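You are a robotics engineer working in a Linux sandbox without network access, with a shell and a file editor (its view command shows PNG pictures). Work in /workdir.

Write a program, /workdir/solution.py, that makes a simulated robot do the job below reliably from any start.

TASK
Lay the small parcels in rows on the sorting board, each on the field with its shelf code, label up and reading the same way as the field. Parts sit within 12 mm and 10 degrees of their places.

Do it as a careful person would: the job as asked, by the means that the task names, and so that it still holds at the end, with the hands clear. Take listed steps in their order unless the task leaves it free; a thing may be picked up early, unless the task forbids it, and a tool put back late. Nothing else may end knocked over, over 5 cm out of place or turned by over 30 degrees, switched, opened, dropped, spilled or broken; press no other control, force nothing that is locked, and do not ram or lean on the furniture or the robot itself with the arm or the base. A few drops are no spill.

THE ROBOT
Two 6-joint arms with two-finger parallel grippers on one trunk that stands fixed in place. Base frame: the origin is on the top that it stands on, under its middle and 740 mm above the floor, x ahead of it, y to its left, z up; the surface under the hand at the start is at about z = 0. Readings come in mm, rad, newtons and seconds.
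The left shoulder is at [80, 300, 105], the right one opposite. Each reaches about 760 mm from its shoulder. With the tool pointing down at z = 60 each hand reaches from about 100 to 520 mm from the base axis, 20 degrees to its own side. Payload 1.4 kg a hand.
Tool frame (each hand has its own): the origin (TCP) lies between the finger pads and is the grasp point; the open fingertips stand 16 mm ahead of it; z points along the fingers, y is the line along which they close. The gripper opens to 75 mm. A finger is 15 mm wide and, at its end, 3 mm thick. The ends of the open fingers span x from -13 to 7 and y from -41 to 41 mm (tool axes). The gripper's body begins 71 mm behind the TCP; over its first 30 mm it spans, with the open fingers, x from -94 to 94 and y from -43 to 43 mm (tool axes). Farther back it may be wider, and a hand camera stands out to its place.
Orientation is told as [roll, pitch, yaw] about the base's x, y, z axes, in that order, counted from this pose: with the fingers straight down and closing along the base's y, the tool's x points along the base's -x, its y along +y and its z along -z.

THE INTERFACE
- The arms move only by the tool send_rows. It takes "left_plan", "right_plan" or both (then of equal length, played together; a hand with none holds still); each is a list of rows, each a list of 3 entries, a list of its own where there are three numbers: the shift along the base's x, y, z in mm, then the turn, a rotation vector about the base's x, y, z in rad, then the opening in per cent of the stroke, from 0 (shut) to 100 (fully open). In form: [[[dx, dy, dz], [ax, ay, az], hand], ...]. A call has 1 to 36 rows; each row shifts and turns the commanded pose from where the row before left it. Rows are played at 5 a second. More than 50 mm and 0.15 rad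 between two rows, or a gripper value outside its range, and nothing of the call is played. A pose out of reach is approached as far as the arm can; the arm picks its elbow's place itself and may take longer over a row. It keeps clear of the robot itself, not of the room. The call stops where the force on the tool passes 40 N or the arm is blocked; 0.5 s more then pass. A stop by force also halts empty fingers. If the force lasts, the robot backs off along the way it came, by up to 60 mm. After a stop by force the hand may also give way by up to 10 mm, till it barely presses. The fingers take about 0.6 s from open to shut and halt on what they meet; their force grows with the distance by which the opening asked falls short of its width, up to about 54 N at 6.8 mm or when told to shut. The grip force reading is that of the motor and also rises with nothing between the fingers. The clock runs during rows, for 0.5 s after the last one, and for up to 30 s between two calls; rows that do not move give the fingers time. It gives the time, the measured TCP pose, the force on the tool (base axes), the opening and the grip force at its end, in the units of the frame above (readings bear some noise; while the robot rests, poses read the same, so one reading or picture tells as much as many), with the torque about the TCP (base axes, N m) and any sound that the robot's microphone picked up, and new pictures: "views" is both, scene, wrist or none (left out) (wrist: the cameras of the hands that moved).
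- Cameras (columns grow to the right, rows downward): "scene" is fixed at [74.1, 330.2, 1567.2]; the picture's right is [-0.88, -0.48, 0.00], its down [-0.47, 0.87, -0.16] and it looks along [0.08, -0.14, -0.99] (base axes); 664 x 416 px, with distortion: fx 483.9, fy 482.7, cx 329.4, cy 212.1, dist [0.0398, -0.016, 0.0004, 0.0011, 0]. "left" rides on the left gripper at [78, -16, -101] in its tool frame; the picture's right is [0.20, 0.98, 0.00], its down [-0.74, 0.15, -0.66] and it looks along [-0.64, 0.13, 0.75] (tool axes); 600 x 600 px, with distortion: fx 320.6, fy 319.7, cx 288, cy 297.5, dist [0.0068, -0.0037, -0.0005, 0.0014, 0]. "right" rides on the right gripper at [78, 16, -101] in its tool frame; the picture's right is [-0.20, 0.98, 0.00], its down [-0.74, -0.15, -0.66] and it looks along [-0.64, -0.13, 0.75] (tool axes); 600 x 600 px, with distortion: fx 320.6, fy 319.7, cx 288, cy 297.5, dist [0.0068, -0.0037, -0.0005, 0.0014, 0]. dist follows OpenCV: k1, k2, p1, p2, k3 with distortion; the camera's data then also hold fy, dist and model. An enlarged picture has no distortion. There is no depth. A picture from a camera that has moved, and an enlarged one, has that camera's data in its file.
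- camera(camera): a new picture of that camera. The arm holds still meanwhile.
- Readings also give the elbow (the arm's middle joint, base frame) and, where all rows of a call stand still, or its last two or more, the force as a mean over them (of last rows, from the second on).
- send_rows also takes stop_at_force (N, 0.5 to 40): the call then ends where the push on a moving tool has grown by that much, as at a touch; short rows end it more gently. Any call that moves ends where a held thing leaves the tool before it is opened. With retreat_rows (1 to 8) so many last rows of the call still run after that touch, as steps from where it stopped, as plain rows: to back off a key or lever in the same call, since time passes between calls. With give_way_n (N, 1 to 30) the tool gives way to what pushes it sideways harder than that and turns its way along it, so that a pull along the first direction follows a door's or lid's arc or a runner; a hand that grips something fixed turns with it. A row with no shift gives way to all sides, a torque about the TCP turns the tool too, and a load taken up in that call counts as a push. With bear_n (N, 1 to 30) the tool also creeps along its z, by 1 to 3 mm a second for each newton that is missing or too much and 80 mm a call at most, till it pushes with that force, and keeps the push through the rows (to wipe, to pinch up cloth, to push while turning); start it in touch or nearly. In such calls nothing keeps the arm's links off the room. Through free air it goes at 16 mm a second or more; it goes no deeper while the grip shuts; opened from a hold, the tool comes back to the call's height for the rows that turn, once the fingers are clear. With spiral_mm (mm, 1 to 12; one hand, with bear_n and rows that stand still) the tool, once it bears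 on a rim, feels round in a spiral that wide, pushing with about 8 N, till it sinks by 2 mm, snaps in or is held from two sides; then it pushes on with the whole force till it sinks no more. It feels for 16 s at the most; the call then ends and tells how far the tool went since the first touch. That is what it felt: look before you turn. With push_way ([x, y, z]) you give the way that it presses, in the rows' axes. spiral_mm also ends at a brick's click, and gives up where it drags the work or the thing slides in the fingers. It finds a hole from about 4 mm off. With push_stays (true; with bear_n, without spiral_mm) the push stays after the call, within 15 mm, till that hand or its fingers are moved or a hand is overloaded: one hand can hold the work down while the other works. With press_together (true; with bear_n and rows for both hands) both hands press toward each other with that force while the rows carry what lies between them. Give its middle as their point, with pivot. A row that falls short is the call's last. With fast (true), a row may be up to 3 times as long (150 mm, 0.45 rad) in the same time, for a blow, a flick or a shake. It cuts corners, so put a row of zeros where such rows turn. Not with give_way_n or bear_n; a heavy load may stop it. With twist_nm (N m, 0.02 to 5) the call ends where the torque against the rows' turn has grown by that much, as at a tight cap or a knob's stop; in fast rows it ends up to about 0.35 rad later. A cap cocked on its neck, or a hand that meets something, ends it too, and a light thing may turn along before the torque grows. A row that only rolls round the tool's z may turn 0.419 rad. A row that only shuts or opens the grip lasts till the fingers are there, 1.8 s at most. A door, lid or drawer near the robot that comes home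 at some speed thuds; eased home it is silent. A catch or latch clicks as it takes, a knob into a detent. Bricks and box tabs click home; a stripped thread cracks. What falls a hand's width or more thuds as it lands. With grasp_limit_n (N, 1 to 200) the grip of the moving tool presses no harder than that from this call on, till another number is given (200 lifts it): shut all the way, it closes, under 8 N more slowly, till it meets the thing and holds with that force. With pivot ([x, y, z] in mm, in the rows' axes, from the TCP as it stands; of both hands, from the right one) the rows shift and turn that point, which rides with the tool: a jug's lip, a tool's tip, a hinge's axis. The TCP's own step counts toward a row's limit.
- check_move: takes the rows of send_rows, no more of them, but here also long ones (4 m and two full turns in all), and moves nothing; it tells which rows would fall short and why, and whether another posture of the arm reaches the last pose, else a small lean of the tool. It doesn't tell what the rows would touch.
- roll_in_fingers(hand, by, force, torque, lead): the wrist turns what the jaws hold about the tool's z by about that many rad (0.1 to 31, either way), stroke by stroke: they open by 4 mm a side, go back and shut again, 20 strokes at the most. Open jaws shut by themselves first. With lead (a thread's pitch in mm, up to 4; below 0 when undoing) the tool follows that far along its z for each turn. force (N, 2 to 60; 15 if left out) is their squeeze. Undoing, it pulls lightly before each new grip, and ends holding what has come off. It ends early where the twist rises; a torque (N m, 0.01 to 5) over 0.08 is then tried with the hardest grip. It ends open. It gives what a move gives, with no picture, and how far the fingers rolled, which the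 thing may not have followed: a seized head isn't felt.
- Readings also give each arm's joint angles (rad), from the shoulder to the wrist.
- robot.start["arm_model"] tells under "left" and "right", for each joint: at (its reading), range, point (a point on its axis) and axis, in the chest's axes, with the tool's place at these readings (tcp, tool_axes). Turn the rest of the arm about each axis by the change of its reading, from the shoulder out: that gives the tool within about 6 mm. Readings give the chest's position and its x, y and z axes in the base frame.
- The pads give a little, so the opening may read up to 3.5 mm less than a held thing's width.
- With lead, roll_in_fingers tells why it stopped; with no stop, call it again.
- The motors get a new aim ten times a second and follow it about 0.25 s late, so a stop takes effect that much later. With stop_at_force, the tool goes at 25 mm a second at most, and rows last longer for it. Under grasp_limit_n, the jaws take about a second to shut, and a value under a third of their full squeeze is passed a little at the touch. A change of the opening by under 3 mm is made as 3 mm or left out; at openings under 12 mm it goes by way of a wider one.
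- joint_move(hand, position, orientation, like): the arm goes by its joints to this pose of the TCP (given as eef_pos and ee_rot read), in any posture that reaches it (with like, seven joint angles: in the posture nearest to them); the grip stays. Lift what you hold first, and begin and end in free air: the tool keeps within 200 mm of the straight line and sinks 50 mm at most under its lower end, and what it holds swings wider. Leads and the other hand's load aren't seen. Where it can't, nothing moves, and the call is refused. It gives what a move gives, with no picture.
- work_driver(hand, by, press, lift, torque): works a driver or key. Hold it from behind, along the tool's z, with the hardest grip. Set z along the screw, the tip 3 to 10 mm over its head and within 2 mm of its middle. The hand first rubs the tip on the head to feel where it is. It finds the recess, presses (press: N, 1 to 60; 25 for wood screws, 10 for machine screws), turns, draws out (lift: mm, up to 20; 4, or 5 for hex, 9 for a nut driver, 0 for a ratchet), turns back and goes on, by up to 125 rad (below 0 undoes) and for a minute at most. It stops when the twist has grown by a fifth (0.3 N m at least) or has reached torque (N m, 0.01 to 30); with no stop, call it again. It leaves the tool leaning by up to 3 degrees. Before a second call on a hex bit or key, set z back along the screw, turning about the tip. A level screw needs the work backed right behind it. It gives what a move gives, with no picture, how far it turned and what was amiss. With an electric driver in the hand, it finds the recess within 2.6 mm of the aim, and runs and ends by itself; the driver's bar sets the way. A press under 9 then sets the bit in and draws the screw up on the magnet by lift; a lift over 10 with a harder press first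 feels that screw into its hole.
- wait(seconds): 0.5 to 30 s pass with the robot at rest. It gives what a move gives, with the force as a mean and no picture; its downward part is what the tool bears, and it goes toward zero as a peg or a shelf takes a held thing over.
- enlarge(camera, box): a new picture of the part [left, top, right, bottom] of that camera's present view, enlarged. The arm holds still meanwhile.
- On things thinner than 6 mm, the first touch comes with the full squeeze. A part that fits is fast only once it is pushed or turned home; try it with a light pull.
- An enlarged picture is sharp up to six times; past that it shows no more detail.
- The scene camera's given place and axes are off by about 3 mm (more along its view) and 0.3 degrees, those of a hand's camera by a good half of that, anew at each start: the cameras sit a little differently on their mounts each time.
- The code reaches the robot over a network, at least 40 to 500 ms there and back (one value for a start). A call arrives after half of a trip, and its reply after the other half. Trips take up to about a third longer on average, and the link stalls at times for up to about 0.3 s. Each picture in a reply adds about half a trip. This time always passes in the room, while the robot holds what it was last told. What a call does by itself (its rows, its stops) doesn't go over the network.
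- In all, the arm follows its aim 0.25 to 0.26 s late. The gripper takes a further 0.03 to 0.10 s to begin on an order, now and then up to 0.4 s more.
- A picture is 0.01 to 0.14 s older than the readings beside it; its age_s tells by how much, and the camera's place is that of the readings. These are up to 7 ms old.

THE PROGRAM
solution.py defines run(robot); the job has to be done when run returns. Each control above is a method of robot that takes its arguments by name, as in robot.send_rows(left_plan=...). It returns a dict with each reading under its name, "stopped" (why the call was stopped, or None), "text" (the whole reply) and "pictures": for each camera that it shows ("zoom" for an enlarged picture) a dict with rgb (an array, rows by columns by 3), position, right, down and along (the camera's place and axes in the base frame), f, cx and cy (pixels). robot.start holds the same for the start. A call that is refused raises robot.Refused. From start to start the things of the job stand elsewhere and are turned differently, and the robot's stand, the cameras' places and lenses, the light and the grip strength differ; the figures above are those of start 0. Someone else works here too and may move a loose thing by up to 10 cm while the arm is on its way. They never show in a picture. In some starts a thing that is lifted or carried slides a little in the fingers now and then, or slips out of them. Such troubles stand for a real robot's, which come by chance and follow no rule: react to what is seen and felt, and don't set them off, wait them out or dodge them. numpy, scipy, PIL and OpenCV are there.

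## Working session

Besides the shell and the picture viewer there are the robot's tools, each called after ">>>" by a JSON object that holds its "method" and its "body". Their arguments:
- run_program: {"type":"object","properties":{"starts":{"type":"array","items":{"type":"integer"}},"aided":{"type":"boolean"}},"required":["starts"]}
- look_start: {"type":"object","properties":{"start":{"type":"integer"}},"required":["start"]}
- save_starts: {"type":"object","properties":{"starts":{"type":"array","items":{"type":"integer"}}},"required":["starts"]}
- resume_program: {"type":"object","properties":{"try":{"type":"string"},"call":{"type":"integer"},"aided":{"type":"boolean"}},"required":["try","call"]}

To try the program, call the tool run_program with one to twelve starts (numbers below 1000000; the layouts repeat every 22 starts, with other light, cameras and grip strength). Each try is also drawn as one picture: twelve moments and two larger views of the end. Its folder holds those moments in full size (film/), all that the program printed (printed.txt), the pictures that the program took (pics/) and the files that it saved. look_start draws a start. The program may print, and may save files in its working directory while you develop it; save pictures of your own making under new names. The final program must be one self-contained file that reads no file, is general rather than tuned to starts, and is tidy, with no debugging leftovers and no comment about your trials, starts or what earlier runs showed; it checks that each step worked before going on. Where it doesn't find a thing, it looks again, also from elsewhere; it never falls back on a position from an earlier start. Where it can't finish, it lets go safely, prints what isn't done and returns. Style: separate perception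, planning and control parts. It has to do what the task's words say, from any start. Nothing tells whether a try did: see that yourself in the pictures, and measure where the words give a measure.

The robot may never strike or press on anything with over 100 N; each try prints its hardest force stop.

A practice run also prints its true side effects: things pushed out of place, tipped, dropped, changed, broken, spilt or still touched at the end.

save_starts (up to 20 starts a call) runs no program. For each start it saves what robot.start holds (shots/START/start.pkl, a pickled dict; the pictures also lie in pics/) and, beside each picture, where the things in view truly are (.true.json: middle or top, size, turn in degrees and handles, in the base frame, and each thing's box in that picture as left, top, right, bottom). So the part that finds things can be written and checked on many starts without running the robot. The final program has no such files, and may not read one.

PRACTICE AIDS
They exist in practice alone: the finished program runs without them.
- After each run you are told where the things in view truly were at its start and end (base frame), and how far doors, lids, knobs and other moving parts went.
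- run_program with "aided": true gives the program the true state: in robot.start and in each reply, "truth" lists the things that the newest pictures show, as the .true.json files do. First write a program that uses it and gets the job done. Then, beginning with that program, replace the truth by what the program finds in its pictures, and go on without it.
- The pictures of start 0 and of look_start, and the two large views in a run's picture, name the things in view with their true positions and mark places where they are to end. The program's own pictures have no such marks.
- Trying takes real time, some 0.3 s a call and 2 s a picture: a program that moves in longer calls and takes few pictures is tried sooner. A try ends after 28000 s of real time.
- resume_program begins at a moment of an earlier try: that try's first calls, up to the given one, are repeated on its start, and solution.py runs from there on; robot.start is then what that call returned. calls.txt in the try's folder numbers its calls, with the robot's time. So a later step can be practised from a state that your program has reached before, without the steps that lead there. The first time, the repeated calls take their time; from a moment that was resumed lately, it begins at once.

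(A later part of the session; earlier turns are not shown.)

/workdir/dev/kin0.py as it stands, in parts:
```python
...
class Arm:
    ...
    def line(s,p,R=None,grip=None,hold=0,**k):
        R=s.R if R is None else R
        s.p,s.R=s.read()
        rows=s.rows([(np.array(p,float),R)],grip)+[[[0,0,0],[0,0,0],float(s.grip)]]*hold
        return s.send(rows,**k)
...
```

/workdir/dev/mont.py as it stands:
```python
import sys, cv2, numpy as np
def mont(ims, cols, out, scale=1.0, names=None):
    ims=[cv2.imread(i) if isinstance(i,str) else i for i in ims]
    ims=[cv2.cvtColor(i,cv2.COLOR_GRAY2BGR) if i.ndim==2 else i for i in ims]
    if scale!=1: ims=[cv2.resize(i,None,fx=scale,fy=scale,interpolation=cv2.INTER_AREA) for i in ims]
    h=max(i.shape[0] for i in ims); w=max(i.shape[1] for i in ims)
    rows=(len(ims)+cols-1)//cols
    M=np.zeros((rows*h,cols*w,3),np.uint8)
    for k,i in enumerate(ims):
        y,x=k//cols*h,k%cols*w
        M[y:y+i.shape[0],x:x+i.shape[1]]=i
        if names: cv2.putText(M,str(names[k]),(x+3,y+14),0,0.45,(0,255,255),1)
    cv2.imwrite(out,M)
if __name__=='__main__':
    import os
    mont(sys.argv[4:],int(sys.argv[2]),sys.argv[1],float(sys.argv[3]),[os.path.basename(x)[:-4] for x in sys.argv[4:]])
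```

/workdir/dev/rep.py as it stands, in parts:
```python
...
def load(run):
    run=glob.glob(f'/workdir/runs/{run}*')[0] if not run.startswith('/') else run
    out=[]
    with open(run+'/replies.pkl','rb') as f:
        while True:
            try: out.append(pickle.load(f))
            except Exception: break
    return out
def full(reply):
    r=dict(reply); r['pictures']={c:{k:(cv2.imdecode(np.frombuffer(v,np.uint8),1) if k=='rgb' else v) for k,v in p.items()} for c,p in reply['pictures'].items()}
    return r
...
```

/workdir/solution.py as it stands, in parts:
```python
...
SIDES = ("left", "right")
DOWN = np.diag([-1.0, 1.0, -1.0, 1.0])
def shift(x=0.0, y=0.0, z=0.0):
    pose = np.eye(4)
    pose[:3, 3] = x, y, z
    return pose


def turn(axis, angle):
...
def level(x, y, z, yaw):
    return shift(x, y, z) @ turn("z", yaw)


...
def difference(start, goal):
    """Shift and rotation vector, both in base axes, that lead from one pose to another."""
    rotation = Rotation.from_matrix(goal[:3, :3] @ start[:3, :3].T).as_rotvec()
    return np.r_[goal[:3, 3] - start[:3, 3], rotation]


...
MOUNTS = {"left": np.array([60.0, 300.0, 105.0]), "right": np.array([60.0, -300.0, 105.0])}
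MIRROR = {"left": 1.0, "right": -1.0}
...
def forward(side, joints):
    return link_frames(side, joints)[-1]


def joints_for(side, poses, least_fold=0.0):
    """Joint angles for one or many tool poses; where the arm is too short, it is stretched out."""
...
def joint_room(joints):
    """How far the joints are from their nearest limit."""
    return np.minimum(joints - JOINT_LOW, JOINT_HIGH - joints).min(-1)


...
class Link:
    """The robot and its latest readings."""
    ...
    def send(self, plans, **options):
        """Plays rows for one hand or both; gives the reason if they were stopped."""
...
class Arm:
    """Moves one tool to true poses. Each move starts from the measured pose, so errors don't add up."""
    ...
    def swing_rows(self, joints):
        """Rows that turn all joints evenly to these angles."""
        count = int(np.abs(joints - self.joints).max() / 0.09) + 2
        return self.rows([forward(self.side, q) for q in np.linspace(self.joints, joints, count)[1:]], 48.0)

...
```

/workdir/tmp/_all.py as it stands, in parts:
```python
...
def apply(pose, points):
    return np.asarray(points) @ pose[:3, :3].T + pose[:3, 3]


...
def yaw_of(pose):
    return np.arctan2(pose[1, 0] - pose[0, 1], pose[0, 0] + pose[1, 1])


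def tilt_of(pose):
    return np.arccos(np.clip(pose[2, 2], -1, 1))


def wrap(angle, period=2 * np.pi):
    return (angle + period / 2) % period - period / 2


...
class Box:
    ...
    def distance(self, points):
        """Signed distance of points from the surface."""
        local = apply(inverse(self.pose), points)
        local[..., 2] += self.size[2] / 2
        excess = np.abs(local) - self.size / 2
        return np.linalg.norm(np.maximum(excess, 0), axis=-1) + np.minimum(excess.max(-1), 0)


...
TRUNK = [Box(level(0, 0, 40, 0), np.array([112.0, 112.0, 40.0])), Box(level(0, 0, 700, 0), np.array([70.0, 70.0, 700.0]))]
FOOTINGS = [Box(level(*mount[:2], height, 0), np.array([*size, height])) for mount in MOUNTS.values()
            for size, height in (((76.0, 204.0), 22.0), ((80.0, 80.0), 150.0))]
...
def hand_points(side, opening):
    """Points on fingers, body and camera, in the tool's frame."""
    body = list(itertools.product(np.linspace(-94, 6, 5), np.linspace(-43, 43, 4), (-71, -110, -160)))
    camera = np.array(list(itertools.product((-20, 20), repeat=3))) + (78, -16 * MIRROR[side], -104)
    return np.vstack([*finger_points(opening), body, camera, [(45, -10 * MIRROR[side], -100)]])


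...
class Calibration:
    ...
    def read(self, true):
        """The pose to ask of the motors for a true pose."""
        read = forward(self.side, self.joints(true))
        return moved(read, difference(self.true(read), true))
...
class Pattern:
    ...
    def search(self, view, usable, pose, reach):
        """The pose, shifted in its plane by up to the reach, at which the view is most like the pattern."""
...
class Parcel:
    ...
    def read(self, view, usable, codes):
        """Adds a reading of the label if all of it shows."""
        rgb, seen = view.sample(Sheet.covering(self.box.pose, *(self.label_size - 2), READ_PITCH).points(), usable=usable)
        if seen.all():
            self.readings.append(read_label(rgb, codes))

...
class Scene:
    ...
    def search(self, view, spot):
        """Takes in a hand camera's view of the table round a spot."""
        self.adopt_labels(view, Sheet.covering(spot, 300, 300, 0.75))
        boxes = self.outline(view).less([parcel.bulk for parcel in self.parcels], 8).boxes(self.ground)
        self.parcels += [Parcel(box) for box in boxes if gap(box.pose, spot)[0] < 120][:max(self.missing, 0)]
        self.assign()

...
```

```bash
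cd /workdir; cat src/70_job.py dev/debug.py dev/tr.sh dev/rep.py dev/pics.py
```

```text
# ======================================================================================
# The job
# ======================================================================================

# Postures of the left arm, out of the other's way and the scene camera's; the right one mirrors them.
PARKS = (np.array([2.0, -0.1, 1.65, 1.4, 0.0, 0.0]), np.array([0.9, -0.5, 1.9, 1.4, 0.0, 0.0]))
LAST_STRETCH = 40.0
MOST_STEPS, MOST_SETBACKS, MOST_SWEEPS = 90, 25, 2


class Job:
    def __init__(self, robot):
        self.link = Link(robot)
        self.arms = {side: Arm(self.link, side) for side in SIDES}
        self.scene = self.planner = None
        self.working = None     # The arm that moved last.
        self.current = None     # The parcel that was dealt with last.
        self.held = None        # Its box in the tool's frame and the tool's pose as it was taken, while it is held.
        self.surveyed, self.sweeps = False, 0

    # ---- Moving about

    def rise(self, arm):
        """Lifts an empty hand above the parcels."""
        poses = self.planner.climb(arm.side, arm.tool, None)[1:] if self.planner else []
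        if poses:
            arm.go(poses, 21.0)

    def park(self, sides, posture=PARKS[0]):
        plans = {}
        for arm in (self.arms[side] for side in sides):
            joints = posture * (MIRROR[arm.side], 1, 1, 1, 1, 1)
            if np.abs(arm.joints - joints).max() > 0.15:
                self.rise(arm)
                arm.opening = STROKE
                plans[arm.side] = arm.swing_rows(joints)
        if plans and (stopped := self.link.send(plans)):
            raise Setback(f"parking was stopped ({stopped})")

    def travel(self, side, goal, load=None):
        """Takes an arm to above a tool pose and gives its camera's view from there."""
        arm = self.arms[side]
        self.park([other for other in SIDES if other != side])
        self.working = side
        arm.go(self.planner.route(side, arm.tool, goal, load))
        return self.look(arm, load)

    def view(self, arm):
        return View.from_hand(self.link.picture(arm.side), arm.read, arm.tool, arm.width)

    def look(self, arm, load=None):
        """The hand camera's view, located on the ground where that is possible."""
        tool, view = arm.tool, self.view(arm)
        hidden = self.scene.others(None) + self.scene.fixtures + ([Box(tool @ load.pose, load.size)] if load else [])
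        correction = self.scene.ground.locate(view, view.without(hidden, 5))
        if correction is not None:
            arm.calibration.learn(arm.read, correction @ tool)
            view.pose = correction @ view.pose
        return view

    def lower(self, arm, pose, load=None):
        """Brings the tool straight down to a pose that is clear of the parcels."""
        above = self.planner.climb(arm.side, pose, load)[:0:-1]
        arm.go([step for step in above if step[2, 3] < arm.tool[2, 3] + 5] + [pose], 21.0)

    # ---- Finding things

    def survey(self):
        """Looks over the whole table; where parcels are missing, also with the arms elsewhere and from the hands."""
        for posture in PARKS:
            self.park(SIDES, posture)
            hidden = TRUNK + [box for arm in self.arms.values() for box in arm_boxes(arm.side, arm.joints)]
            view = self.link.overhead(hidden)
            if self.scene is None and (board := find_board(view)) is not None:
                self.scene = Scene(board)
                self.planner = Planner(self.scene, {side: arm.calibration for side, arm in self.arms.items()})
            if self.scene is not None:
                self.scene.survey(view)
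                if self.scene.missing <= 0:
                    break
        if self.scene is None:
            raise Setback("the board's fields can't be made out")
        self.surveyed = True

    def sweep(self):
        """Has the hand cameras go over the table till no parcel is missing."""
        self.surveyed, self.sweeps = False, self.sweeps + 1
        for spot in self.planner.search_spots():
            side, tool = self.planner.viewpoint(Parcel(Box(spot, np.full(3, USUAL_HEIGHT))), self.working, False)
            if side is not None and self.scene.missing > 0:
                self.scene.search(self.travel(side, tool), spot)

    def confirm(self, view, parcel):
        """The parcel that a close view shows at this one's place."""
        found = self.scene.examine(view, parcel)
        if found is None:
            raise Setback("a parcel isn't where it was expected")
        self.scene.assign()
        self.current = found
        return found

    def inspect(self, parcel, sideways):
        """Has a hand camera look at a parcel's top, or at one of its long sides."""
        side, tool = self.planner.viewpoint(parcel, self.working, sideways)
        if side is None:
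            raise Setback("a parcel can't be looked at")
        self.arms[side].opening = STROKE
        view = self.travel(side, tool)
        if self.confirm(view, parcel).label is None and sideways:
            self.scene.find_face(view, parcel)

    # ---- Moving parcels

    def approach(self, parcel, aim, move):
        """Hovers over the grasp until a close look confirms the move. Gives that move, or None if it is off."""
        for _ in range(3):
            arm, tool, before = self.arms[move.side], parcel.box.pose @ move.grasp, aim_for(parcel)
            arm.opening = STROKE
            found = self.confirm(self.travel(move.side, tool), parcel)
            if found is not parcel or aim_for(parcel) != before or (aim == "place" and self.scene.is_placed(parcel)):
                return None
            move = self.planner.move_for(parcel, aim, 2, move.side)
            if move is None:
                break
            distance, angle = gap(tool, parcel.box.pose @ move.grasp)
            if move.side == arm.side and distance < 45 and angle < 0.45:
                return move
        parcel.failures += 1
        return None

    def keep_in_sight(self, arm, parcel, leeway):
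        """Follows a parcel's label from close by, so that the fingers are aimed by the same view."""
        pose = parcel.box.pose
        if parcel.label is not None:
            seen = self.scene.follow(self.view(arm), parcel, True)
            distance, angle = gap(pose, parcel.box.pose)
            if seen is False or distance > leeway or angle > 0.35:
                raise Setback("a parcel has moved from under the hand")

    def pick(self, parcel, move):
        """Takes hold of a parcel."""
        arm, box = self.arms[move.side], parcel.box

        def over_grasp():
            return self.planner.reachable(move.side, box.pose @ shift(z=LAST_STRETCH) @ move.grasp)

        arm.opening = self.planner.opening_for(parcel, move)
        self.lower(arm, over_grasp())
        self.keep_in_sight(arm, parcel, 25)
        if arm.feel_to([over_grasp(), box.pose @ move.grasp]) > 8:
            raise Setback("the fingers can't get down beside a parcel")
        self.keep_in_sight(arm, parcel, 12)
        arm.grip(0.0)
        if abs(arm.width - box.size[0]) > 10:
            raise Setback("the fingers didn't close on the parcel")
        pose = inverse(arm.tool) @ box.pose
        across = np.sign(pose[1, 0]) * np.array([0.0, 1.0, 0.0])
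        pose = moved(pose, np.r_[0.0, -pose[1, 3], 0.0, np.cross(pose[:3, 0], across)])
        box.size[0], parcel.eye, parcel.sized = arm.width + 0.5, None, True
        self.scene.lose(parcel)
        self.held = Box(pose, box.size), arm.tool

    def set_down(self, parcel, goal):
        """Carries the held parcel to a pose and opens the fingers there."""
        arm, (load, _) = self.arms[self.working], self.held
        view = self.travel(arm.side, goal @ inverse(load.pose), load)
        if arm.width < load.size[0] - 10:
            raise Setback("a parcel has slipped from the fingers")
        if parcel.label is not None:
            parcel.box.pose = arm.tool @ load.pose
            fit = parcel.find_label(view, view.usable, IN_HAND)
            if fit.agreement > 0.68:
                load.pose = inverse(arm.tool) @ fit.pose
        tool = self.planner.reachable(arm.side, goal @ inverse(load.pose))
        sunk = Box(goal, load.size).corners()[:, 2].min() - Box(tool @ load.pose, load.size).corners()[:, 2].min()
        tool = shift(z=sunk - 0.5) @ tool
        self.lower(arm, self.planner.reachable(arm.side, shift(z=LAST_STRETCH) @ tool), load)
        if arm.feel_to([tool]) > 10 or arm.width < load.size[0] - 10:
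            raise Setback("a parcel can't be set down")
        parcel.box.pose, self.held = arm.tool @ load.pose, None
        arm.grip(load.size[0] + 2 * PLACE_PLAY)
        self.scene.regain(parcel)

    def carry_out(self, parcel, move):
        """Moves a parcel and checks how it has come to lie."""
        arm = self.arms[move.side]
        self.pick(parcel, move)
        self.set_down(parcel, move.goal)
        if move.purpose == "tip":
            parcel.box, parcel.faced = landed(parcel.box, self.scene.board), False
            arm.go([retreat_from(move.goal) @ arm.tool], 8.0)
            self.rise(arm)
            self.inspect(parcel, False)
        else:
            self.rise(arm)
            self.confirm(self.look(arm), parcel)

    def let_go(self):
        """Leaves the hands empty. A parcel that is still held goes back, or else down where it is."""
        if self.held is not None:
            arm, (load, taken_at) = self.arms[self.working], self.held
            try:
                if arm.width > load.size[0] - 10:
                    self.set_down(self.current, taken_at @ load.pose)
            except Setback:
                if arm.width > load.size[0] - 10:
                    height = Box(arm.tool @ load.pose, load.size).corners()[:, 2].min()
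                    arm.feel_to([shift(z=BOARD_TOP - height) @ arm.tool])
            self.held = None
        for arm in self.arms.values():
            if arm.opening == 0.0 and arm.width > 12:
                arm.grip(arm.width + 2 * PLACE_PLAY)

    # ---- The whole

    def step(self):
        """Does the next thing that is to be done; False if there is none."""
        scene, planner = self.scene, self.planner
        pending = [parcel for parcel in scene.parcels if not scene.is_placed(parcel) and parcel.failures < MOST_FAILURES
                   and (parcel.label is None or parcel.code is not None)]
        if perched := [parcel for parcel in pending if parcel.perched]:
            self.current, self.surveyed = perched[0], False
            self.inspect(perched[0], False)
            return True
        blank = any(parcel.label is None for parcel in pending)
        begun = [parcel for parcel in pending if parcel is self.current and (parcel.label is None or not blank)]
        choice = planner.next_move(begun, self.working) or planner.next_move(pending, self.working)
        choice = choice or planner.clearing_move(pending, self.working)
        if choice is None:
            return False
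        parcel, aim, move = choice
        self.current, self.surveyed = parcel, False
        if aim == "tip" and not parcel.faced:
            self.inspect(parcel, True)
        elif (move := self.approach(parcel, aim, move)) is not None:
            self.carry_out(parcel, move)
            if aim == "clear":
                self.current.failures += 1
                self.current = None
        return True

    def work(self):
        """Goes on till a look over the whole table shows nothing more that can be done."""
        setbacks, unsure = 0, True
        for _ in range(MOST_STEPS):
            try:
                if unsure:
                    self.let_go()
                    self.current = None
                    self.survey()
                    unsure = False
                elif self.scene.missing > 0 and self.sweeps == 0:
                    self.sweep()
                elif self.step():
                    continue
                elif not self.surveyed:
                    unsure = True
                elif self.scene.missing > 0 and self.sweeps < MOST_SWEEPS:
                    self.sweep()
                else:
                    return
            except (Setback, np.linalg.LinAlgError, cv2.error) as setback:
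                print(f"Looking again: {setback}.")
                setbacks, unsure = setbacks + 1, True
                if self.current is not None:
                    self.current.failures += 1
                if setbacks >= (MOST_SETBACKS if self.scene else 3):
                    return

    def finish(self):
        """Clears the hands and tells how things stand."""
        try:
            self.let_go()
            self.park(SIDES)
        except Setback as setback:
            print(f"The arms aren't parked: {setback}.")
        if self.scene is None:
            print("Nothing is done: the board wasn't found.")
            return
        done = {parcel.code for parcel in self.scene.parcels if self.scene.is_placed(parcel, 11.0, 0.16)}
        undone = [code for code in self.scene.board.fields if code not in done]
        print(f"Not done: {', '.join(undone)}." if undone else "Every parcel lies on its field.")


def run(robot):
    job = Job(robot)
    job.work()
    job.finish()


# ---------------- development logging (not part of the final program) ----------------
import pickle as _pickle, time as _time, traceback as _traceback
_T0 = _time.time()
_out = open("trace.txt", "w")
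_state = dict(call=0, reply=None, truth={})
_SIZES = dict(zip([f"{a}-{b}" for a in (8, 11) for b in range(1, 7)], [(52,108,50),(50,104,42),(46,88,54),(54,100,36),(48,110,46),(52,92,40),(48,98,33),(54,106,45),(46,102,38),(50,86,48),(52,96,31),(47,94,43)]))
def _log(*a):
    print(f"[{_state['call']}]", *a, file=_out, flush=True)
def _p(pose):
    return f"({pose[0,3]:.1f},{pose[1,3]:.1f},{pose[2,3]:.1f} y{np.degrees(yaw_of(pose)):.1f} t{np.degrees(min(tilt_of(pose),tilt_of(pose@DOWN))):.1f})"
def _d(a, b):
    d = difference(a, b)
    return f"{d[:3].round(1)} {np.degrees(d[3:]).round(1)}"
def _true_near(pose):
    ts = list(_state["truth"].items())
    if not ts: return ""
    k, t = min(ts, key=lambda kt: np.linalg.norm(np.array(kt[1]["centre"][:2]) - pose[:2, 3]))
    return f"true {k} {t['centre']} y{t['yaw']} t{t['tilt']}"
class _Recorder:
    def __init__(self, robot):
        self._robot, self.start, self.Refused = robot, robot.start, robot.Refused
        self._file = open("replies.pkl", "wb")
        self._keep("start", {}, robot.start)
    def _keep(self, name, kw, reply):
        slim = dict(reply)
        slim["pictures"] = {c: {k: (cv2.imencode(".png", v)[1].tobytes() if k == "rgb" else v) for k, v in p.items()} for c, p in (reply.get("pictures") or {}).items()}
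        _pickle.dump((name, kw, slim), self._file); self._file.flush()
        for t in reply.get("truth") or []:
            if "parcel" in t["name"]:
                k = min(_SIZES, key=lambda k: np.abs(np.array(_SIZES[k]) - t["size"]).sum())
                _state["truth"][k] = t
        _state["reply"] = reply
    def __getattr__(self, name):
        def call(**kw):
            _state["call"] += 1
            reply = getattr(self._robot, name)(**kw)
            self._keep(name, kw, reply)
            if name == "send_rows":
                sides = [s for s in SIDES if f"{s}_plan" in kw]
                _log("   rows", sides[0][0], len(kw[sides[0] + "_plan"]), f"t={reply['time_s']}", "F", reply[sides[0] + "_wrist_force"], "w", reply[sides[0] + "_gripper_width"], reply[sides[0] + "_grip_force"], reply["stopped"] or "", {k: v for k, v in reply.items() if not k.startswith(("left_", "right_", "chest", "time_s", "text", "pictures", "stopped", "truth")) and "joints allow" not in k} or "")
            return reply
        return call
def _wrap(cls, name, after=None, before=None):
    old = getattr(cls, name)
    def new(self, *a, **k):
        if before: before(self, *a, **k)
        r = old(self, *a, **k)
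        if after: after(r, self, *a, **k)
        return r
    setattr(cls, name, new)
_wrap(Pattern, "fit", lambda r, s, v, u, pose, spread, sc: (s.pitch > 1 or v.eye[2] < 600) and _log("     fit", "ground" if s.pitch > 1 else "label", f"ag {r.agreement:.2f} area {r.area / (100 if s.pitch > 1 else s.area):.2f}", _d(pose, r.pose)))
_wrap(Ground, "locate", lambda r, s, *a: r is None and _log("   NOT LOCATED"))
_wrap(Calibration, "learn", None, lambda s, read, true: _log("   located", s.side[0], _p(true), "miss", _d(s.true(read), true)))
_wrap(Arm, "follow", lambda r, s, poses, *a, **k: poses and _log("   ->", _p(poses[-1]), "err", _d(poses[-1], s.tool)))
_wrap(Scene, "survey", lambda r, s, v: [_log("survey", len(s.parcels))] + [_log("   ", p.code, _p(p.box.pose), p.box.size.round(1), "" if p.eye is None else "guess", "perched" if p.perched else "", _true_near(p.box.pose)) for p in s.parcels])
_wrap(Scene, "examine", lambda r, s, v, p: _log("  examine", p.code, "->", r and (_p(r.box.pose), r.box.size.round(1).tolist(), r.label is not None and sorted([(round(x), k) for k, x in r.readings[-1].items()])[::-1][:2]), _true_near(p.box.pose)))
_wrap(Outline, "fit", lambda r, s, g, *a: s.view.eye[2] < 600 and _log("     outline", _d(g.pose, r[0].pose), r[0].size.round(1), f"support {r[1]:.2f}"))
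_old_share = print_share
def print_share(*a):
    r = _old_share(*a); _log("  print share", r); return r
_wrap(Job, "approach", None, lambda s, p, aim, m: _log("MOVE", p.code, aim, m.side, m.purpose, "from", _p(p.box.pose), "to", _p(m.goal), "grasp", _p(m.grasp), f"cost {m.cost:.1f}", f"real {_time.time() - _T0:.0f}"))
_wrap(Job, "pick", lambda r, s, p, m: _log("  held", _p(s.held[0].pose), s.held[0].size.round(1), m.purpose, "to", _p(m.goal)))
_wrap(Job, "keep_in_sight", lambda r, s, a, p, l: _log("   sight", _p(p.box.pose), _true_near(p.box.pose)))
_wrap(Job, "sweep", None, lambda s: _log("SWEEP"))
_wrap(Job, "inspect", None, lambda s, p, sw: _log("INSPECT", p.code, _p(p.box.pose), "sideways" if sw else "top", "perched" if p.perched else ""))
_old_init = Setback.__init__
def _init(self, *a):
    _old_init(self, *a); _log("SETBACK", *a)
Setback.__init__ = _init
_run = run
def run(robot):
    try:
        _run(_Recorder(robot))
    except BaseException:
        _log(_traceback.format_exc()); raise
    _log("END real %.0f cpu %.0f" % (_time.time() - _T0, _time.process_time()))
#!/bin/bash
# tr.sh run start from to
awk -F'[][]' -v a=$3 -v b=$4 '($2>=a && $2<=b)' /workdir/runs/$1_start$2/trace.txt | grep -v "fit ground" | sed 's/np.float64//g' | cut -c1-${5:-200}
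import pickle, cv2, numpy as np, glob, sys
def load(run):
    run=glob.glob(f'/workdir/runs/{run}*')[0] if not run.startswith('/') else run
    out=[]
    with open(run+'/replies.pkl','rb') as f:
        while True:
            try: out.append(pickle.load(f))
            except Exception: break
    return out
def full(reply):
    r=dict(reply); r['pictures']={c:{k:(cv2.imdecode(np.frombuffer(v,np.uint8),1) if k=='rgb' else v) for k,v in p.items()} for c,p in reply['pictures'].items()}
    return r
def pic(log,n):
    p=full(log[n][2])['pictures']; return next(iter(p.values()))['rgb'][...,::-1].copy()
class Done(BaseException): pass
class Fake:
    class Refused(Exception): pass
    def __init__(s,log,stop=None): s.log,s.n,s.start,s.stop=log,0,full(log[0][2]),stop or len(log)-1
    def __getattr__(s,name):
        def call(**k):
            s.n+=1
            if s.n>s.stop or s.log[s.n][0]!=name: raise Done((s.n,name))
            return full(s.log[s.n][2])
        return call
if __name__=='__main__':
    sys.path.insert(0,'/workdir/dev'); from mont import mont
    log=load(sys.argv[1]); ns=[int(a) for a in sys.argv[4:]]
    mont([pic(log,n) for n in ns],int(sys.argv[2]),'/workdir/tmp/a.png',float(sys.argv[3]),ns)
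import sys; sys.path.insert(0,'/workdir/dev')
from rep import *; from mont import mont
# pics.py cols scale run_start:n,n,n ...
ims=[];names=[]
for a in sys.argv[3:]:
    run,ns=a.split(':'); log=load('/workdir/runs/'+run.replace('_','_start'))
    for n in map(int,ns.split(',')):
        while not log[n][2]['pictures']: n+=1
        im=pic(log,n); H=600; im=cv2.resize(im,(int(im.shape[1]*H/im.shape[0]),H)); 
        if im.shape[1]>600: im=cv2.resize(im,(600,int(im.shape[0]*600/im.shape[1]))); im=np.pad(im,((0,600-im.shape[0]),(0,0),(0,0)))
        ims.append(im); names.append(f'{run}:{n}')
mont(ims,int(sys.argv[1]),'/workdir/tmp/a.png',float(sys.argv[2]),names)
```

```bash
cd /workdir; grep -h "out of reach" runs/009_*/trace.txt | cut -c1-700 | head -8; cat dev/exp2.py | head -40; cat dev/build.sh; python3 - <<'E'
import sys; sys.path.insert(0,'dev')
from rep import *
log=load('/workdir/runs/009_start2')
for i,(n,k,r) in enumerate(log):
    if any('out of reach' in key for key in r):
        print(i); print(r['text'][:1500]); break
E
```

```text
[325]    rows r 5 t=745.4 F [0.9, 0.2, 2.3] w 69.6 0.1  {'right hand out of reach, approached as far as the arm can': "row 4 (row 4: the arm would meet the robot's body; short by 14.0 mm and 0.0 rad)"}
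[325] SETBACK the right arm didn't get through (right hand out of reach, approached as far as the arm can)
[373]    rows r 5 t=837.3 F [-0.8, -1.8, 1.6] w 69.6 0.0  {'right hand out of reach, approached as far as the arm can': "row 4 (row 4: the arm would meet the robot's body; short by 15.0 mm and 0.0 rad)"}
[373] SETBACK the right arm didn't get through (right hand out of reach, approached as far as the arm can)
[403]    rows r 5 t=877.2 F [-0.2, -0.6, 0.6] w 69.6 0.1  {'right hand out of reach, approached as far as the arm can': "row 4 (row 4: the arm would meet the robot's body; short by 12.0 mm and 0.0 rad)"}
[403] SETBACK the right arm didn't get through (right hand out of reach, approached as far as the arm can)
[433]    rows r 5 t=917.2 F [-1.7, -0.8, 2.1] w 69.6 0.0  {'right hand out of reach, approached as far as the arm can': "row 4 (row 4: the arm would meet the robot's body; short by 15.0 mm and 0.0 rad)"}
[433] SETBACK the right arm didn't get through (right hand out of reach, approached as far as the arm can)

import pickle, time
def tiles(v, G, res):
    # cover the projected region with zoom boxes
    uv=v.project(G.reshape(-1,3)); h,w=v.rgb.shape[:2]
    uv=uv[(uv[:,0]>=0)&(uv[:,0]<w)&(uv[:,1]>=0)&(uv[:,1]<h)]
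    zoom=min(6,v.c[2]/v.f[0]/res)
    tw,th=w/zoom,h/zoom
    out=[]
    y0,y1=uv[:,1].min(),uv[:,1].max()
    ny=int(np.ceil((y1-y0)/(th-6)))
    for i in range(ny):
        a,b=y0+(y1-y0)*i/ny,y0+(y1-y0)*(i+1)/ny
        s=uv[(uv[:,1]>=a-2)&(uv[:,1]<=b+2),0]
        nx=int(np.ceil((s.max()-s.min())/(tw-6)))
        for j in range(nx):
            cx=s.min()+(s.max()-s.min())*(j+.5)/nx; cy=(a+b)/2
            l=np.clip(cx-tw/2,0,w-tw); t=np.clip(cy-th/2,0,h-th)
            out.append([float(l),float(t),float(l+tw),float(t+th)])
    return out
def run(robot):
    t0=time.time()
    L,Rr=Arm(robot,'left'),Arm(robot,'right')
    log=[]
    def keep(tag,r): log.append((tag,r))
    truth=[t for t in robot.start['truth'] if 'parcel' in t['name']]
    keep('start',robot.start)
    plans={}
    for A,m in ((L,1),(Rr,-1)):
        q0=ik(A.side,A.p,A.R); q1=np.array([m*2.0,-0.1,1.65,1.4,0,0])
        n=20
        plans[A.side+'_plan']=A.rows([fk(A.side,q0+(q1-q0)*(i+1)/n) for i in range(n)])
    n=max(len(p) for p in plans.values())
    for p in plans.values(): p+=[[[0,0,0],[0,0,0],100]]*(n-len(p))
    r=robot.send_rows(**plans,views='scene'); L.last=Rr.last=r; L.report(); Rr.report(); print(r['stopped'])
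    keep('scene',r)
    yc=(max(t['centre'][1] for t in truth)+min(t['centre'][1] for t in truth))/2
    v=View(r['pictures']['scene'])
    for box in tiles(v,grid(-20,520,yc-640,yc+640,0,10.),0.75):
        keep('zoom',robot.enlarge(camera='scene',box=box))
#!/bin/bash
cd /workdir
if [ "$1" = final ]; then cat src/*.py > solution.py; else cat src/*.py dev/debug.py > solution.py; fi
python3 -c "import ast;ast.parse(open('solution.py').read())" && wc -l solution.py
99
time_s: 181.4
left_eef_pos: [-39.3, 518.3, 186.7]
left_ee_rot: [0.007, -0.183, 2.011]
left_wrist_force: [0.1, -0.1, 0.0]
left_torque: [-0.02, 0.0, 0.02]
left_gripper_width: 74.7
left_grip_force: 0.1
left_joint angles: [-1.993, -0.094, 0.0, 1.653, 1.401, 1.581, 0.016]
left_elbow: [62.0, 295.9, 367.9]
right_eef_pos: [76.6, -478.6, 108.1]
right_ee_rot: [0.016, 0.366, 1.005]
right_wrist_force: [0.2, -1.0, 0.7]
right_torque: [0.02, 0.01, 0.02]
right_gripper_width: 69.8
right_grip_force: 0.1
right_joint angles: [-0.916, -0.656, 0.0, 2.44, 1.243, 1.92, -1.941]
right_elbow: [-26.1, -188.1, 314.1]
right hand out of reach, approached as far as the arm can: row 3 (row 3: the arm would meet the robot's body; short by 20.0 mm and 0.0 rad)
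right joints allow a turn about the tool's z of: [4.538, 0.0]
chest position: [-0.1, 0.2, 105.0]
chest axes: [[1.0, 0.0, 0.0], [0.0, 1.0, 0.0], [0.0, 0.0, 1.0]]
```

```bash
cd /workdir; cp solution.py tmp/solution_009.py; cat > dev/exp3.py <<'E'

import pickle, time
def run(robot):
    link = Link(robot); rng = np.random.default_rng(5)
    arms = {s: Arm(link, s) for s in SIDES}
    link.send({s: a.swing_rows(PARK * (MIRROR[s], 1, 1, 1, 1, 1)) for s, a in arms.items()})
    out = []; t0 = time.time(); shown = 0
    for side in SIDES:
        arm = arms[side]; m = MIRROR[side]
        link.send({side: arm.swing_rows(np.array([0, 0.1, 1.65, 1.4, 0, 0]))})
        t1 = time.time()
        while time.time() - t1 < (330 if side == "left" else 230):
            mode = rng.random()
            swing = rng.uniform(-1.9, 2.2) * m
            rel = rng.uniform(-2.0, 2.0)
            pitch = np.radians(rng.choice([0, 0, 10, 20, 30, 40, -10, -20])); lean = rng.choice([0, 0, 0, 0.12, -0.12, 0.24, -0.24])
            z = rng.uniform(15, 150)
            def pose(r):
                p = MOUNTS[side][:2] + r * np.array([np.cos(swing), np.sin(swing)])
                return level(*p, z, swing + rel) @ turn("x", lean) @ turn("y", -pitch) @ DOWN
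            radii = np.arange(270, 90, -6.0)
            poses = [pose(r) for r in radii]
            q = joints_for(side, np.array(poses))
            ok = joint_room(q) > 0.0
            n = np.argmin(ok) if not ok.all() else len(ok)
            if n < 5: continue
            poses = poses[:n]
            q0 = arm.joints; q1 = joints_for(side, shift(z=40) @ poses[0])
            lead = [forward(side, q0 + (q1 - q0) * f) for f in (0.25, 0.5, 0.75, 1)]
            allp = [arm.read] + lead + poses
            rows = [[difference(a, b)[:3].tolist(), difference(a, b)[3:].tolist(), 93.0] for a, b in zip(allp, allp[1:])]
            try: r = robot.check_move(**{side + "_plan": rows})
            except robot.Refused as e: print("refused", e); continue
            if shown < 6: print(r["text"][:900]); print("--"); shown += 1
            out.append((side, np.array(allp[1:]), r["text"]))
        link.send({side: arm.swing_rows(PARK * (m, 1, 1, 1, 1, 1))})
    print(len(out), time.time() - t0)
    pickle.dump(out, open("probe.pkl", "wb"))
PARK = np.array([2.0, -0.1, 1.65, 1.4, 0.0, 0.0])
E
cat src/00* src/05* src/10* src/20* src/60* dev/exp3.py > solution.py
```

```text
(no output)
```

>>> {"method": "run_program", "body": {"starts": [0]}}

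```text
start 0: the program ran to its end; ended at 161 s after 1226 calls; force stops 0; side effects: none; picture: runs/010_start0/film.png
truly, at the start (base frame, mm): small parcel middle [418.0, 399.0, 25.0], turned -62.0 degrees; small parcel middle [217.0, -368.0, 21.0], turned 7.0 degrees; small parcel middle [426.0, 589.0, 27.0], turned 100.0 degrees; small parcel middle [352.0, -149.0, 27.0], turned -180.0 degrees; small parcel middle [395.0, 488.0, 23.0], turned -87.0 degrees; small parcel middle [436.0, -230.0, 20.0], turned 88.0 degrees; small parcel middle [174.0, 495.0, 17.0], turned -82.0 degrees; small parcel middle [261.0, 386.0, 27.0], turned 0.0 degrees; small parcel middle [356.0, -363.0, 19.0], turned 129.0 degrees; small parcel middle [118.0, -107.0, 24.0], turned -69.0 degrees; small parcel middle [216.0, 611.0, 16.0], turned -144.0 degrees; small parcel middle [202.0, -235.0, 22.0], turned -116.0 degrees
truly, at the end (base frame, mm): small parcel middle [418.0, 399.0, 25.0], turned -62.0 degrees; small parcel middle [217.0, -368.0, 21.0], turned 7.0 degrees; small parcel middle [426.0, 589.0, 27.0], turned 100.0 degrees; small parcel middle [352.0, -149.0, 27.0], turned -180.0 degrees; small parcel middle [395.0, 488.0, 23.0], turned -87.0 degrees; small parcel middle [436.0, -230.0, 20.0], turned 88.0 degrees; small parcel middle [174.0, 495.0, 17.0], turned -82.0 degrees; small parcel middle [261.0, 386.0, 27.0], turned 0.0 degrees; small parcel middle [356.0, -363.0, 19.0], turned 129.0 degrees; small parcel middle [118.0, -107.0, 24.0], turned -69.0 degrees; small parcel middle [216.0, 611.0, 16.0], turned -144.0 degrees; small parcel middle [202.0, -235.0, 22.0], turned -116.0 degrees
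left hand would fall short: row 9, 10, 11, 12, 13, 14, 15, 16, 17, 18, 19, 20, 21, 22, 23, 24, 25, 26, 27, 28, 29, 30, 31, 32, 33 (row 9: the arm would meet the robot's body; short by 3.0 mm and 0.0 rad; no clear posture reaches the last pose from here)
--
left hand would fall short: row 4 (row 4: joint 4 at its end (1 is at the shoulder); short by 16.0 mm and 0.244 rad; another posture of the arm reaches the last pose)
--
every row is in reach
--
left hand would fall short: row 18, 19, 20, 21, 22, 23, 24, 25, 26, 27, 28, 29, 30, 31, 32, 33, 34 (row 18: the arm would meet the robot's body; short by 5.0 mm and 0.0 rad; no clear posture reaches the last pose from here)
--
left hand would fall short: row 33, 34 (row 33: the arm would meet the robot's body; short by 8.0 mm and 0.0 rad; no clear posture reaches the last pose from here)
--
left hand would fall short: row 29, 30, 31, 32, 33, 34 (row 29: the arm would meet the robot's body; short by 3.0 mm and 0.0 rad; no clear posture reaches the last pose from here; it does with the tool turned by [-0.297, 0.419, -0.122] rad about the base axes)
--
1221 581.9002614021301
```

```bash
cd /workdir; cat dev/load.py; cat > dev/t_guard.py <<'E'
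import sys,pickle,re; sys.path.insert(0,'/workdir/dev')
from load import *
import _all as A
import numpy as np
out=pickle.load(open('/workdir/runs/010_start0/probe.pkl','rb'))
bound=[];free=[];other=0
for side,poses,text in out:
    m=re.search(r"\(row (\d+): ([^;]*); short by ([\d.]+) mm and ([\d.]+)",text)
    if not m:
        free.append((side,poses[-1])); continue
    row=int(m[1]); 
    if 'body' in m[2] and row>5:
        s=float(m[3]); a,b=poses[row-2],poses[row-1]
        p=b.copy(); p[:3,3]=b[:3,3]+(a[:3,3]-b[:3,3])*s/6
        bound.append((side,p,s,float(m[4])))
    elif 'body' in m[2]: other+=1; print(side,row,text[:200][text.find('('):])
    else: other+=1
print(len(bound),len(free),other)
pickle.dump((bound,free),open('/workdir/tmp/guard.pkl','wb'))
E
python3 dev/t_guard.py | tail -30
```

```text
import glob, pickle, sys, time
src=''.join(open(f).read() for f in sorted(glob.glob('/workdir/src/*.py')))
open('/workdir/tmp/_all.py','w').write(src)
sys.path.insert(0,'/workdir/tmp'); sys.path.insert(0,'/workdir/dev')
from _all import *
from mont import mont
LOGS={0:'/workdir/runs/005_start0/log.pkl',**{s:f'/workdir/runs/007_start{s}/log.pkl' for s in (2,5,10,15)}}
def survey(st):
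    log=pickle.load(open(LOGS[st],'rb'))
    ov=[View.of(r['pictures']['scene']) for t,r in log if t=='scene'][0]
    tiles=[View.of(r['pictures']['zoom']) for t,r in log if t=='zoom']
    import json
    tr=[t for t in json.load(open(f'/workdir/shots/{st}/pics/000_scene.true.json'))['things'] if 'parcel' in t['name']]
    return log,ov,overhead_view(ov,tiles,SURVEY_SHEET),tr
right 4 (row 4: the arm would meet the robot's body; short by 9.0 mm and 0
right 5 (row 5: the arm would meet the robot's body; short by
right 5 (row 5: the arm would meet the robot's body; short by 37.0 mm and 0.0
right 4 (row 4: the arm would meet the robot's body; short
right 4 (row 4: the arm would meet the robot's body; short by 10.0 mm and 0.035 rad; no clear post
right 5 (row 5: the arm would meet the robot's body; short by
right 4 (row 4: the arm would meet the robot's body; short
right 4 (row 4: the arm would meet the robot's body; short
right 4 (row 4: the arm would meet the robot's body; short
right 4 (row 4: the arm would meet the robot's body; short
right 4 (row 4: the arm would meet the robot's body; short by 18.0 mm and 0.087 rad; another posture of the arm reache
right 4 (row 4: the arm would meet the robot's body; short
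right 5 (row 5: the arm would meet the robot's body; short by 25.0 mm and 0.0 rad; no clear posture reach
right 4 (row 4: the arm would meet the robot's body; short
right 4 (row 4: the arm would meet the robot's body; short
right 4 (row 4: the arm would meet the robot's body; short
right 4 (row 4: the arm would meet the robot's body; short by 106.0 mm and 0.716 rad; another posture of t
right 5 (row 5: the arm would meet the robot's body; short by 11.0 mm and 0.0 rad; no clear posture reaches the last pose from here; it does with the tool turne
right 4 (row 4: the arm would meet the robot's body; short by 32.0 mm and 0.105 rad; no clear posture reaches the last pose from here; it 
right 5 (row 5: the arm would meet the robot's body; short by
right 5 (row 5: the arm would meet the robot's body; short by 9.0 mm and 0.0 rad; no clear post
right 4 (row 4: the arm would meet the robot's body; short by 
right 4 (row 4: the arm would meet the robot's body; short
right 4 (row 4: the arm would meet the robot's body; short
right 4 (row 4: the arm would meet the robot's body; short
right 4 (row 4: the arm would meet the robot's body; short
right 4 (row 4: the arm would meet the robot's body; short by 112.0 mm and 0.768 r
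right 4 (row 4: the arm would meet the robot's body; short
right 4 (row 4: the arm would meet the robot's body; short by 51.0 mm and 0.14 rad; no clear posture reaches the last pose from here; 
756 251 214
```

```bash
cd /workdir; cat > dev/t_guard2.py <<'E'
import sys,pickle,re; sys.path.insert(0,'/workdir/dev')
from load import *
import numpy as np, matplotlib; matplotlib.use('Agg'); import matplotlib.pyplot as plt
bound,free=pickle.load(open('/workdir/tmp/guard.pkl','rb'))
rows=[]
for side,p,s,a in bound:
    q=joints_for(side,p); pts=apply(p,hand_points(side,70))
    d=[b.distance(pts).min() for b in TRUNK+FOOTINGS]
    m=MIRROR[side]
    r=np.hypot(*(p[:2,3]-MOUNTS[side][:2])); sw=np.arctan2(*(p[:2,3]-MOUNTS[side][:2])[::-1])
    rows.append((m,r,sw*m,wrap(yaw_of(p@DOWN)-sw)*m,p[2,3],np.degrees(tilt_of(p@DOWN)),min(d[:2]),min(d[2],d[4]),min(d[3],d[5]),q[2],q[5]*m))
R=np.array(rows)
fig,ax=plt.subplots(2,3,figsize=(18,11))
ax[0,0].scatter(R[:,2],R[:,8],c=R[:,3],s=12,cmap='jet'); ax[0,0].set_title('swing vs dist to base column, colour rel yaw')
ax[0,1].scatter(R[:,3],R[:,8],c=R[:,4],s=12,cmap='jet'); ax[0,1].set_title('rel yaw vs dist, colour z')
ax[0,2].scatter(R[:,4],R[:,8],c=R[:,5],s=12,cmap='jet'); ax[0,2].set_title('z vs dist, colour tilt')
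ax[1,0].scatter(R[:,2],R[:,6],c=R[:,3],s=12,cmap='jet'); ax[1,0].set_title('swing vs dist to pole')
ax[1,1].scatter(R[:,3],R[:,1],c=R[:,5],s=12,cmap='jet'); ax[1,1].set_title('rel yaw vs radius, colour tilt')
ax[1,2].scatter(R[:,4],R[:,1],c=R[:,5],s=12,cmap='jet'); ax[1,2].set_title('z vs radius')
plt.tight_layout(); plt.savefig('/workdir/tmp/a.png',dpi=80)
E
python3 dev/t_guard2.py
```

```text
Traceback (most recent call last):
  File "/workdir/dev/t_guard2.py", line 3, in <module>
    import numpy as np, matplotlib; matplotlib.use('Agg'); import matplotlib.pyplot as plt
    ^^^^^^^^^^^^^^^^^^^^^^^^^^^^^^
ModuleNotFoundError: No module named 'matplotlib'
```

View /workdir/tmp/a.png

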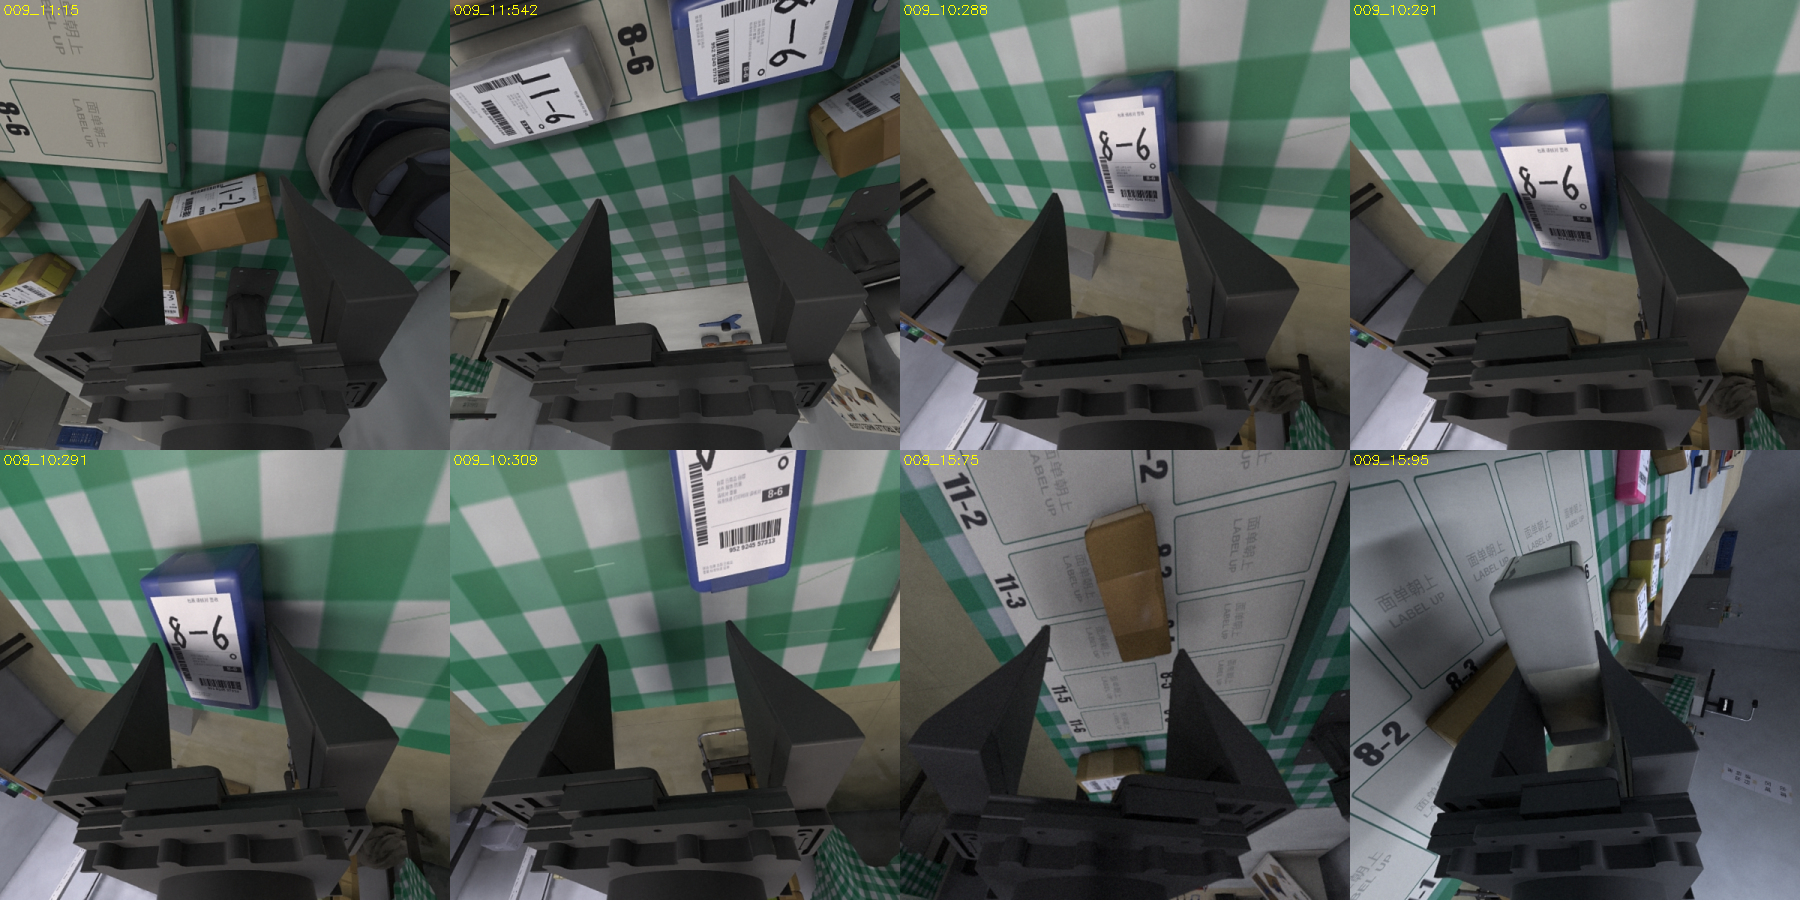

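```bash
cd /workdir; cat > dev/plot.py <<'E'
import numpy as np, cv2
def scatter(x,y,c,title,W=600,H=450):
    im=np.full((H,W,3),255,np.uint8); x,y,c=map(np.asarray,(x,y,c))
    fx=lambda v:(45+(v-x.min())/(np.ptp(x)+1e-9)*(W-60)); fy=lambda v:(H-25-(v-y.min())/(np.ptp(y)+1e-9)*(H-55))
    for v in np.linspace(x.min(),x.max(),7): cv2.line(im,(int(fx(v)),25),(int(fx(v)),H-25),(225,225,225)); cv2.putText(im,f'{v:.3g}',(int(fx(v))-15,H-8),0,0.4,(0,0,0))
    for v in np.linspace(y.min(),y.max(),7): cv2.line(im,(45,int(fy(v))),(W-15,int(fy(v))),(225,225,225)); cv2.putText(im,f'{v:.3g}',(2,int(fy(v))+4),0,0.4,(0,0,0))
    col=cv2.applyColorMap(((c-c.min())/(np.ptp(c)+1e-9)*255).astype(np.uint8)[:,None],cv2.COLORMAP_JET)[:,0]
    for a,b,k in zip(x,y,col): cv2.circle(im,(int(fx(a)),int(fy(b))),2,tuple(map(int,k)),-1)
    cv2.putText(im,title+f' [{c.min():.3g}..{c.max():.3g}]',(45,16),0,0.5,(0,0,0)); return im
def grid(ims,cols,path='/workdir/tmp/a.png'):
    while len(ims)%cols: ims.append(np.full_like(ims[0],255))
    cv2.imwrite(path,np.vstack([np.hstack(ims[i:i+cols]) for i in range(0,len(ims),cols)]))
E
python3 - <<'E'
s=open('/workdir/dev/t_guard2.py').read()
s=s.replace("import numpy as np, matplotlib; matplotlib.use('Agg'); import matplotlib.pyplot as plt","from plot import *")
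s=s[:s.index('fig,ax')]+'''grid([scatter(R[:,2],R[:,8],R[:,3],'swing vs base dist, rel yaw'),scatter(R[:,3],R[:,8],R[:,4],'rel yaw vs dist, z'),scatter(R[:,4],R[:,8],R[:,5],'z vs dist, tilt'),
scatter(R[:,2],R[:,6],R[:,3],'swing vs pole dist'),scatter(R[:,3],R[:,1],R[:,5],'rel yaw vs radius, tilt'),scatter(R[:,4],R[:,1],R[:,5],'z vs radius')],3)
'''
open('/workdir/dev/t_guard2.py','w').write(s)
E
python3 dev/t_guard2.py
```

```text
(no output)
```

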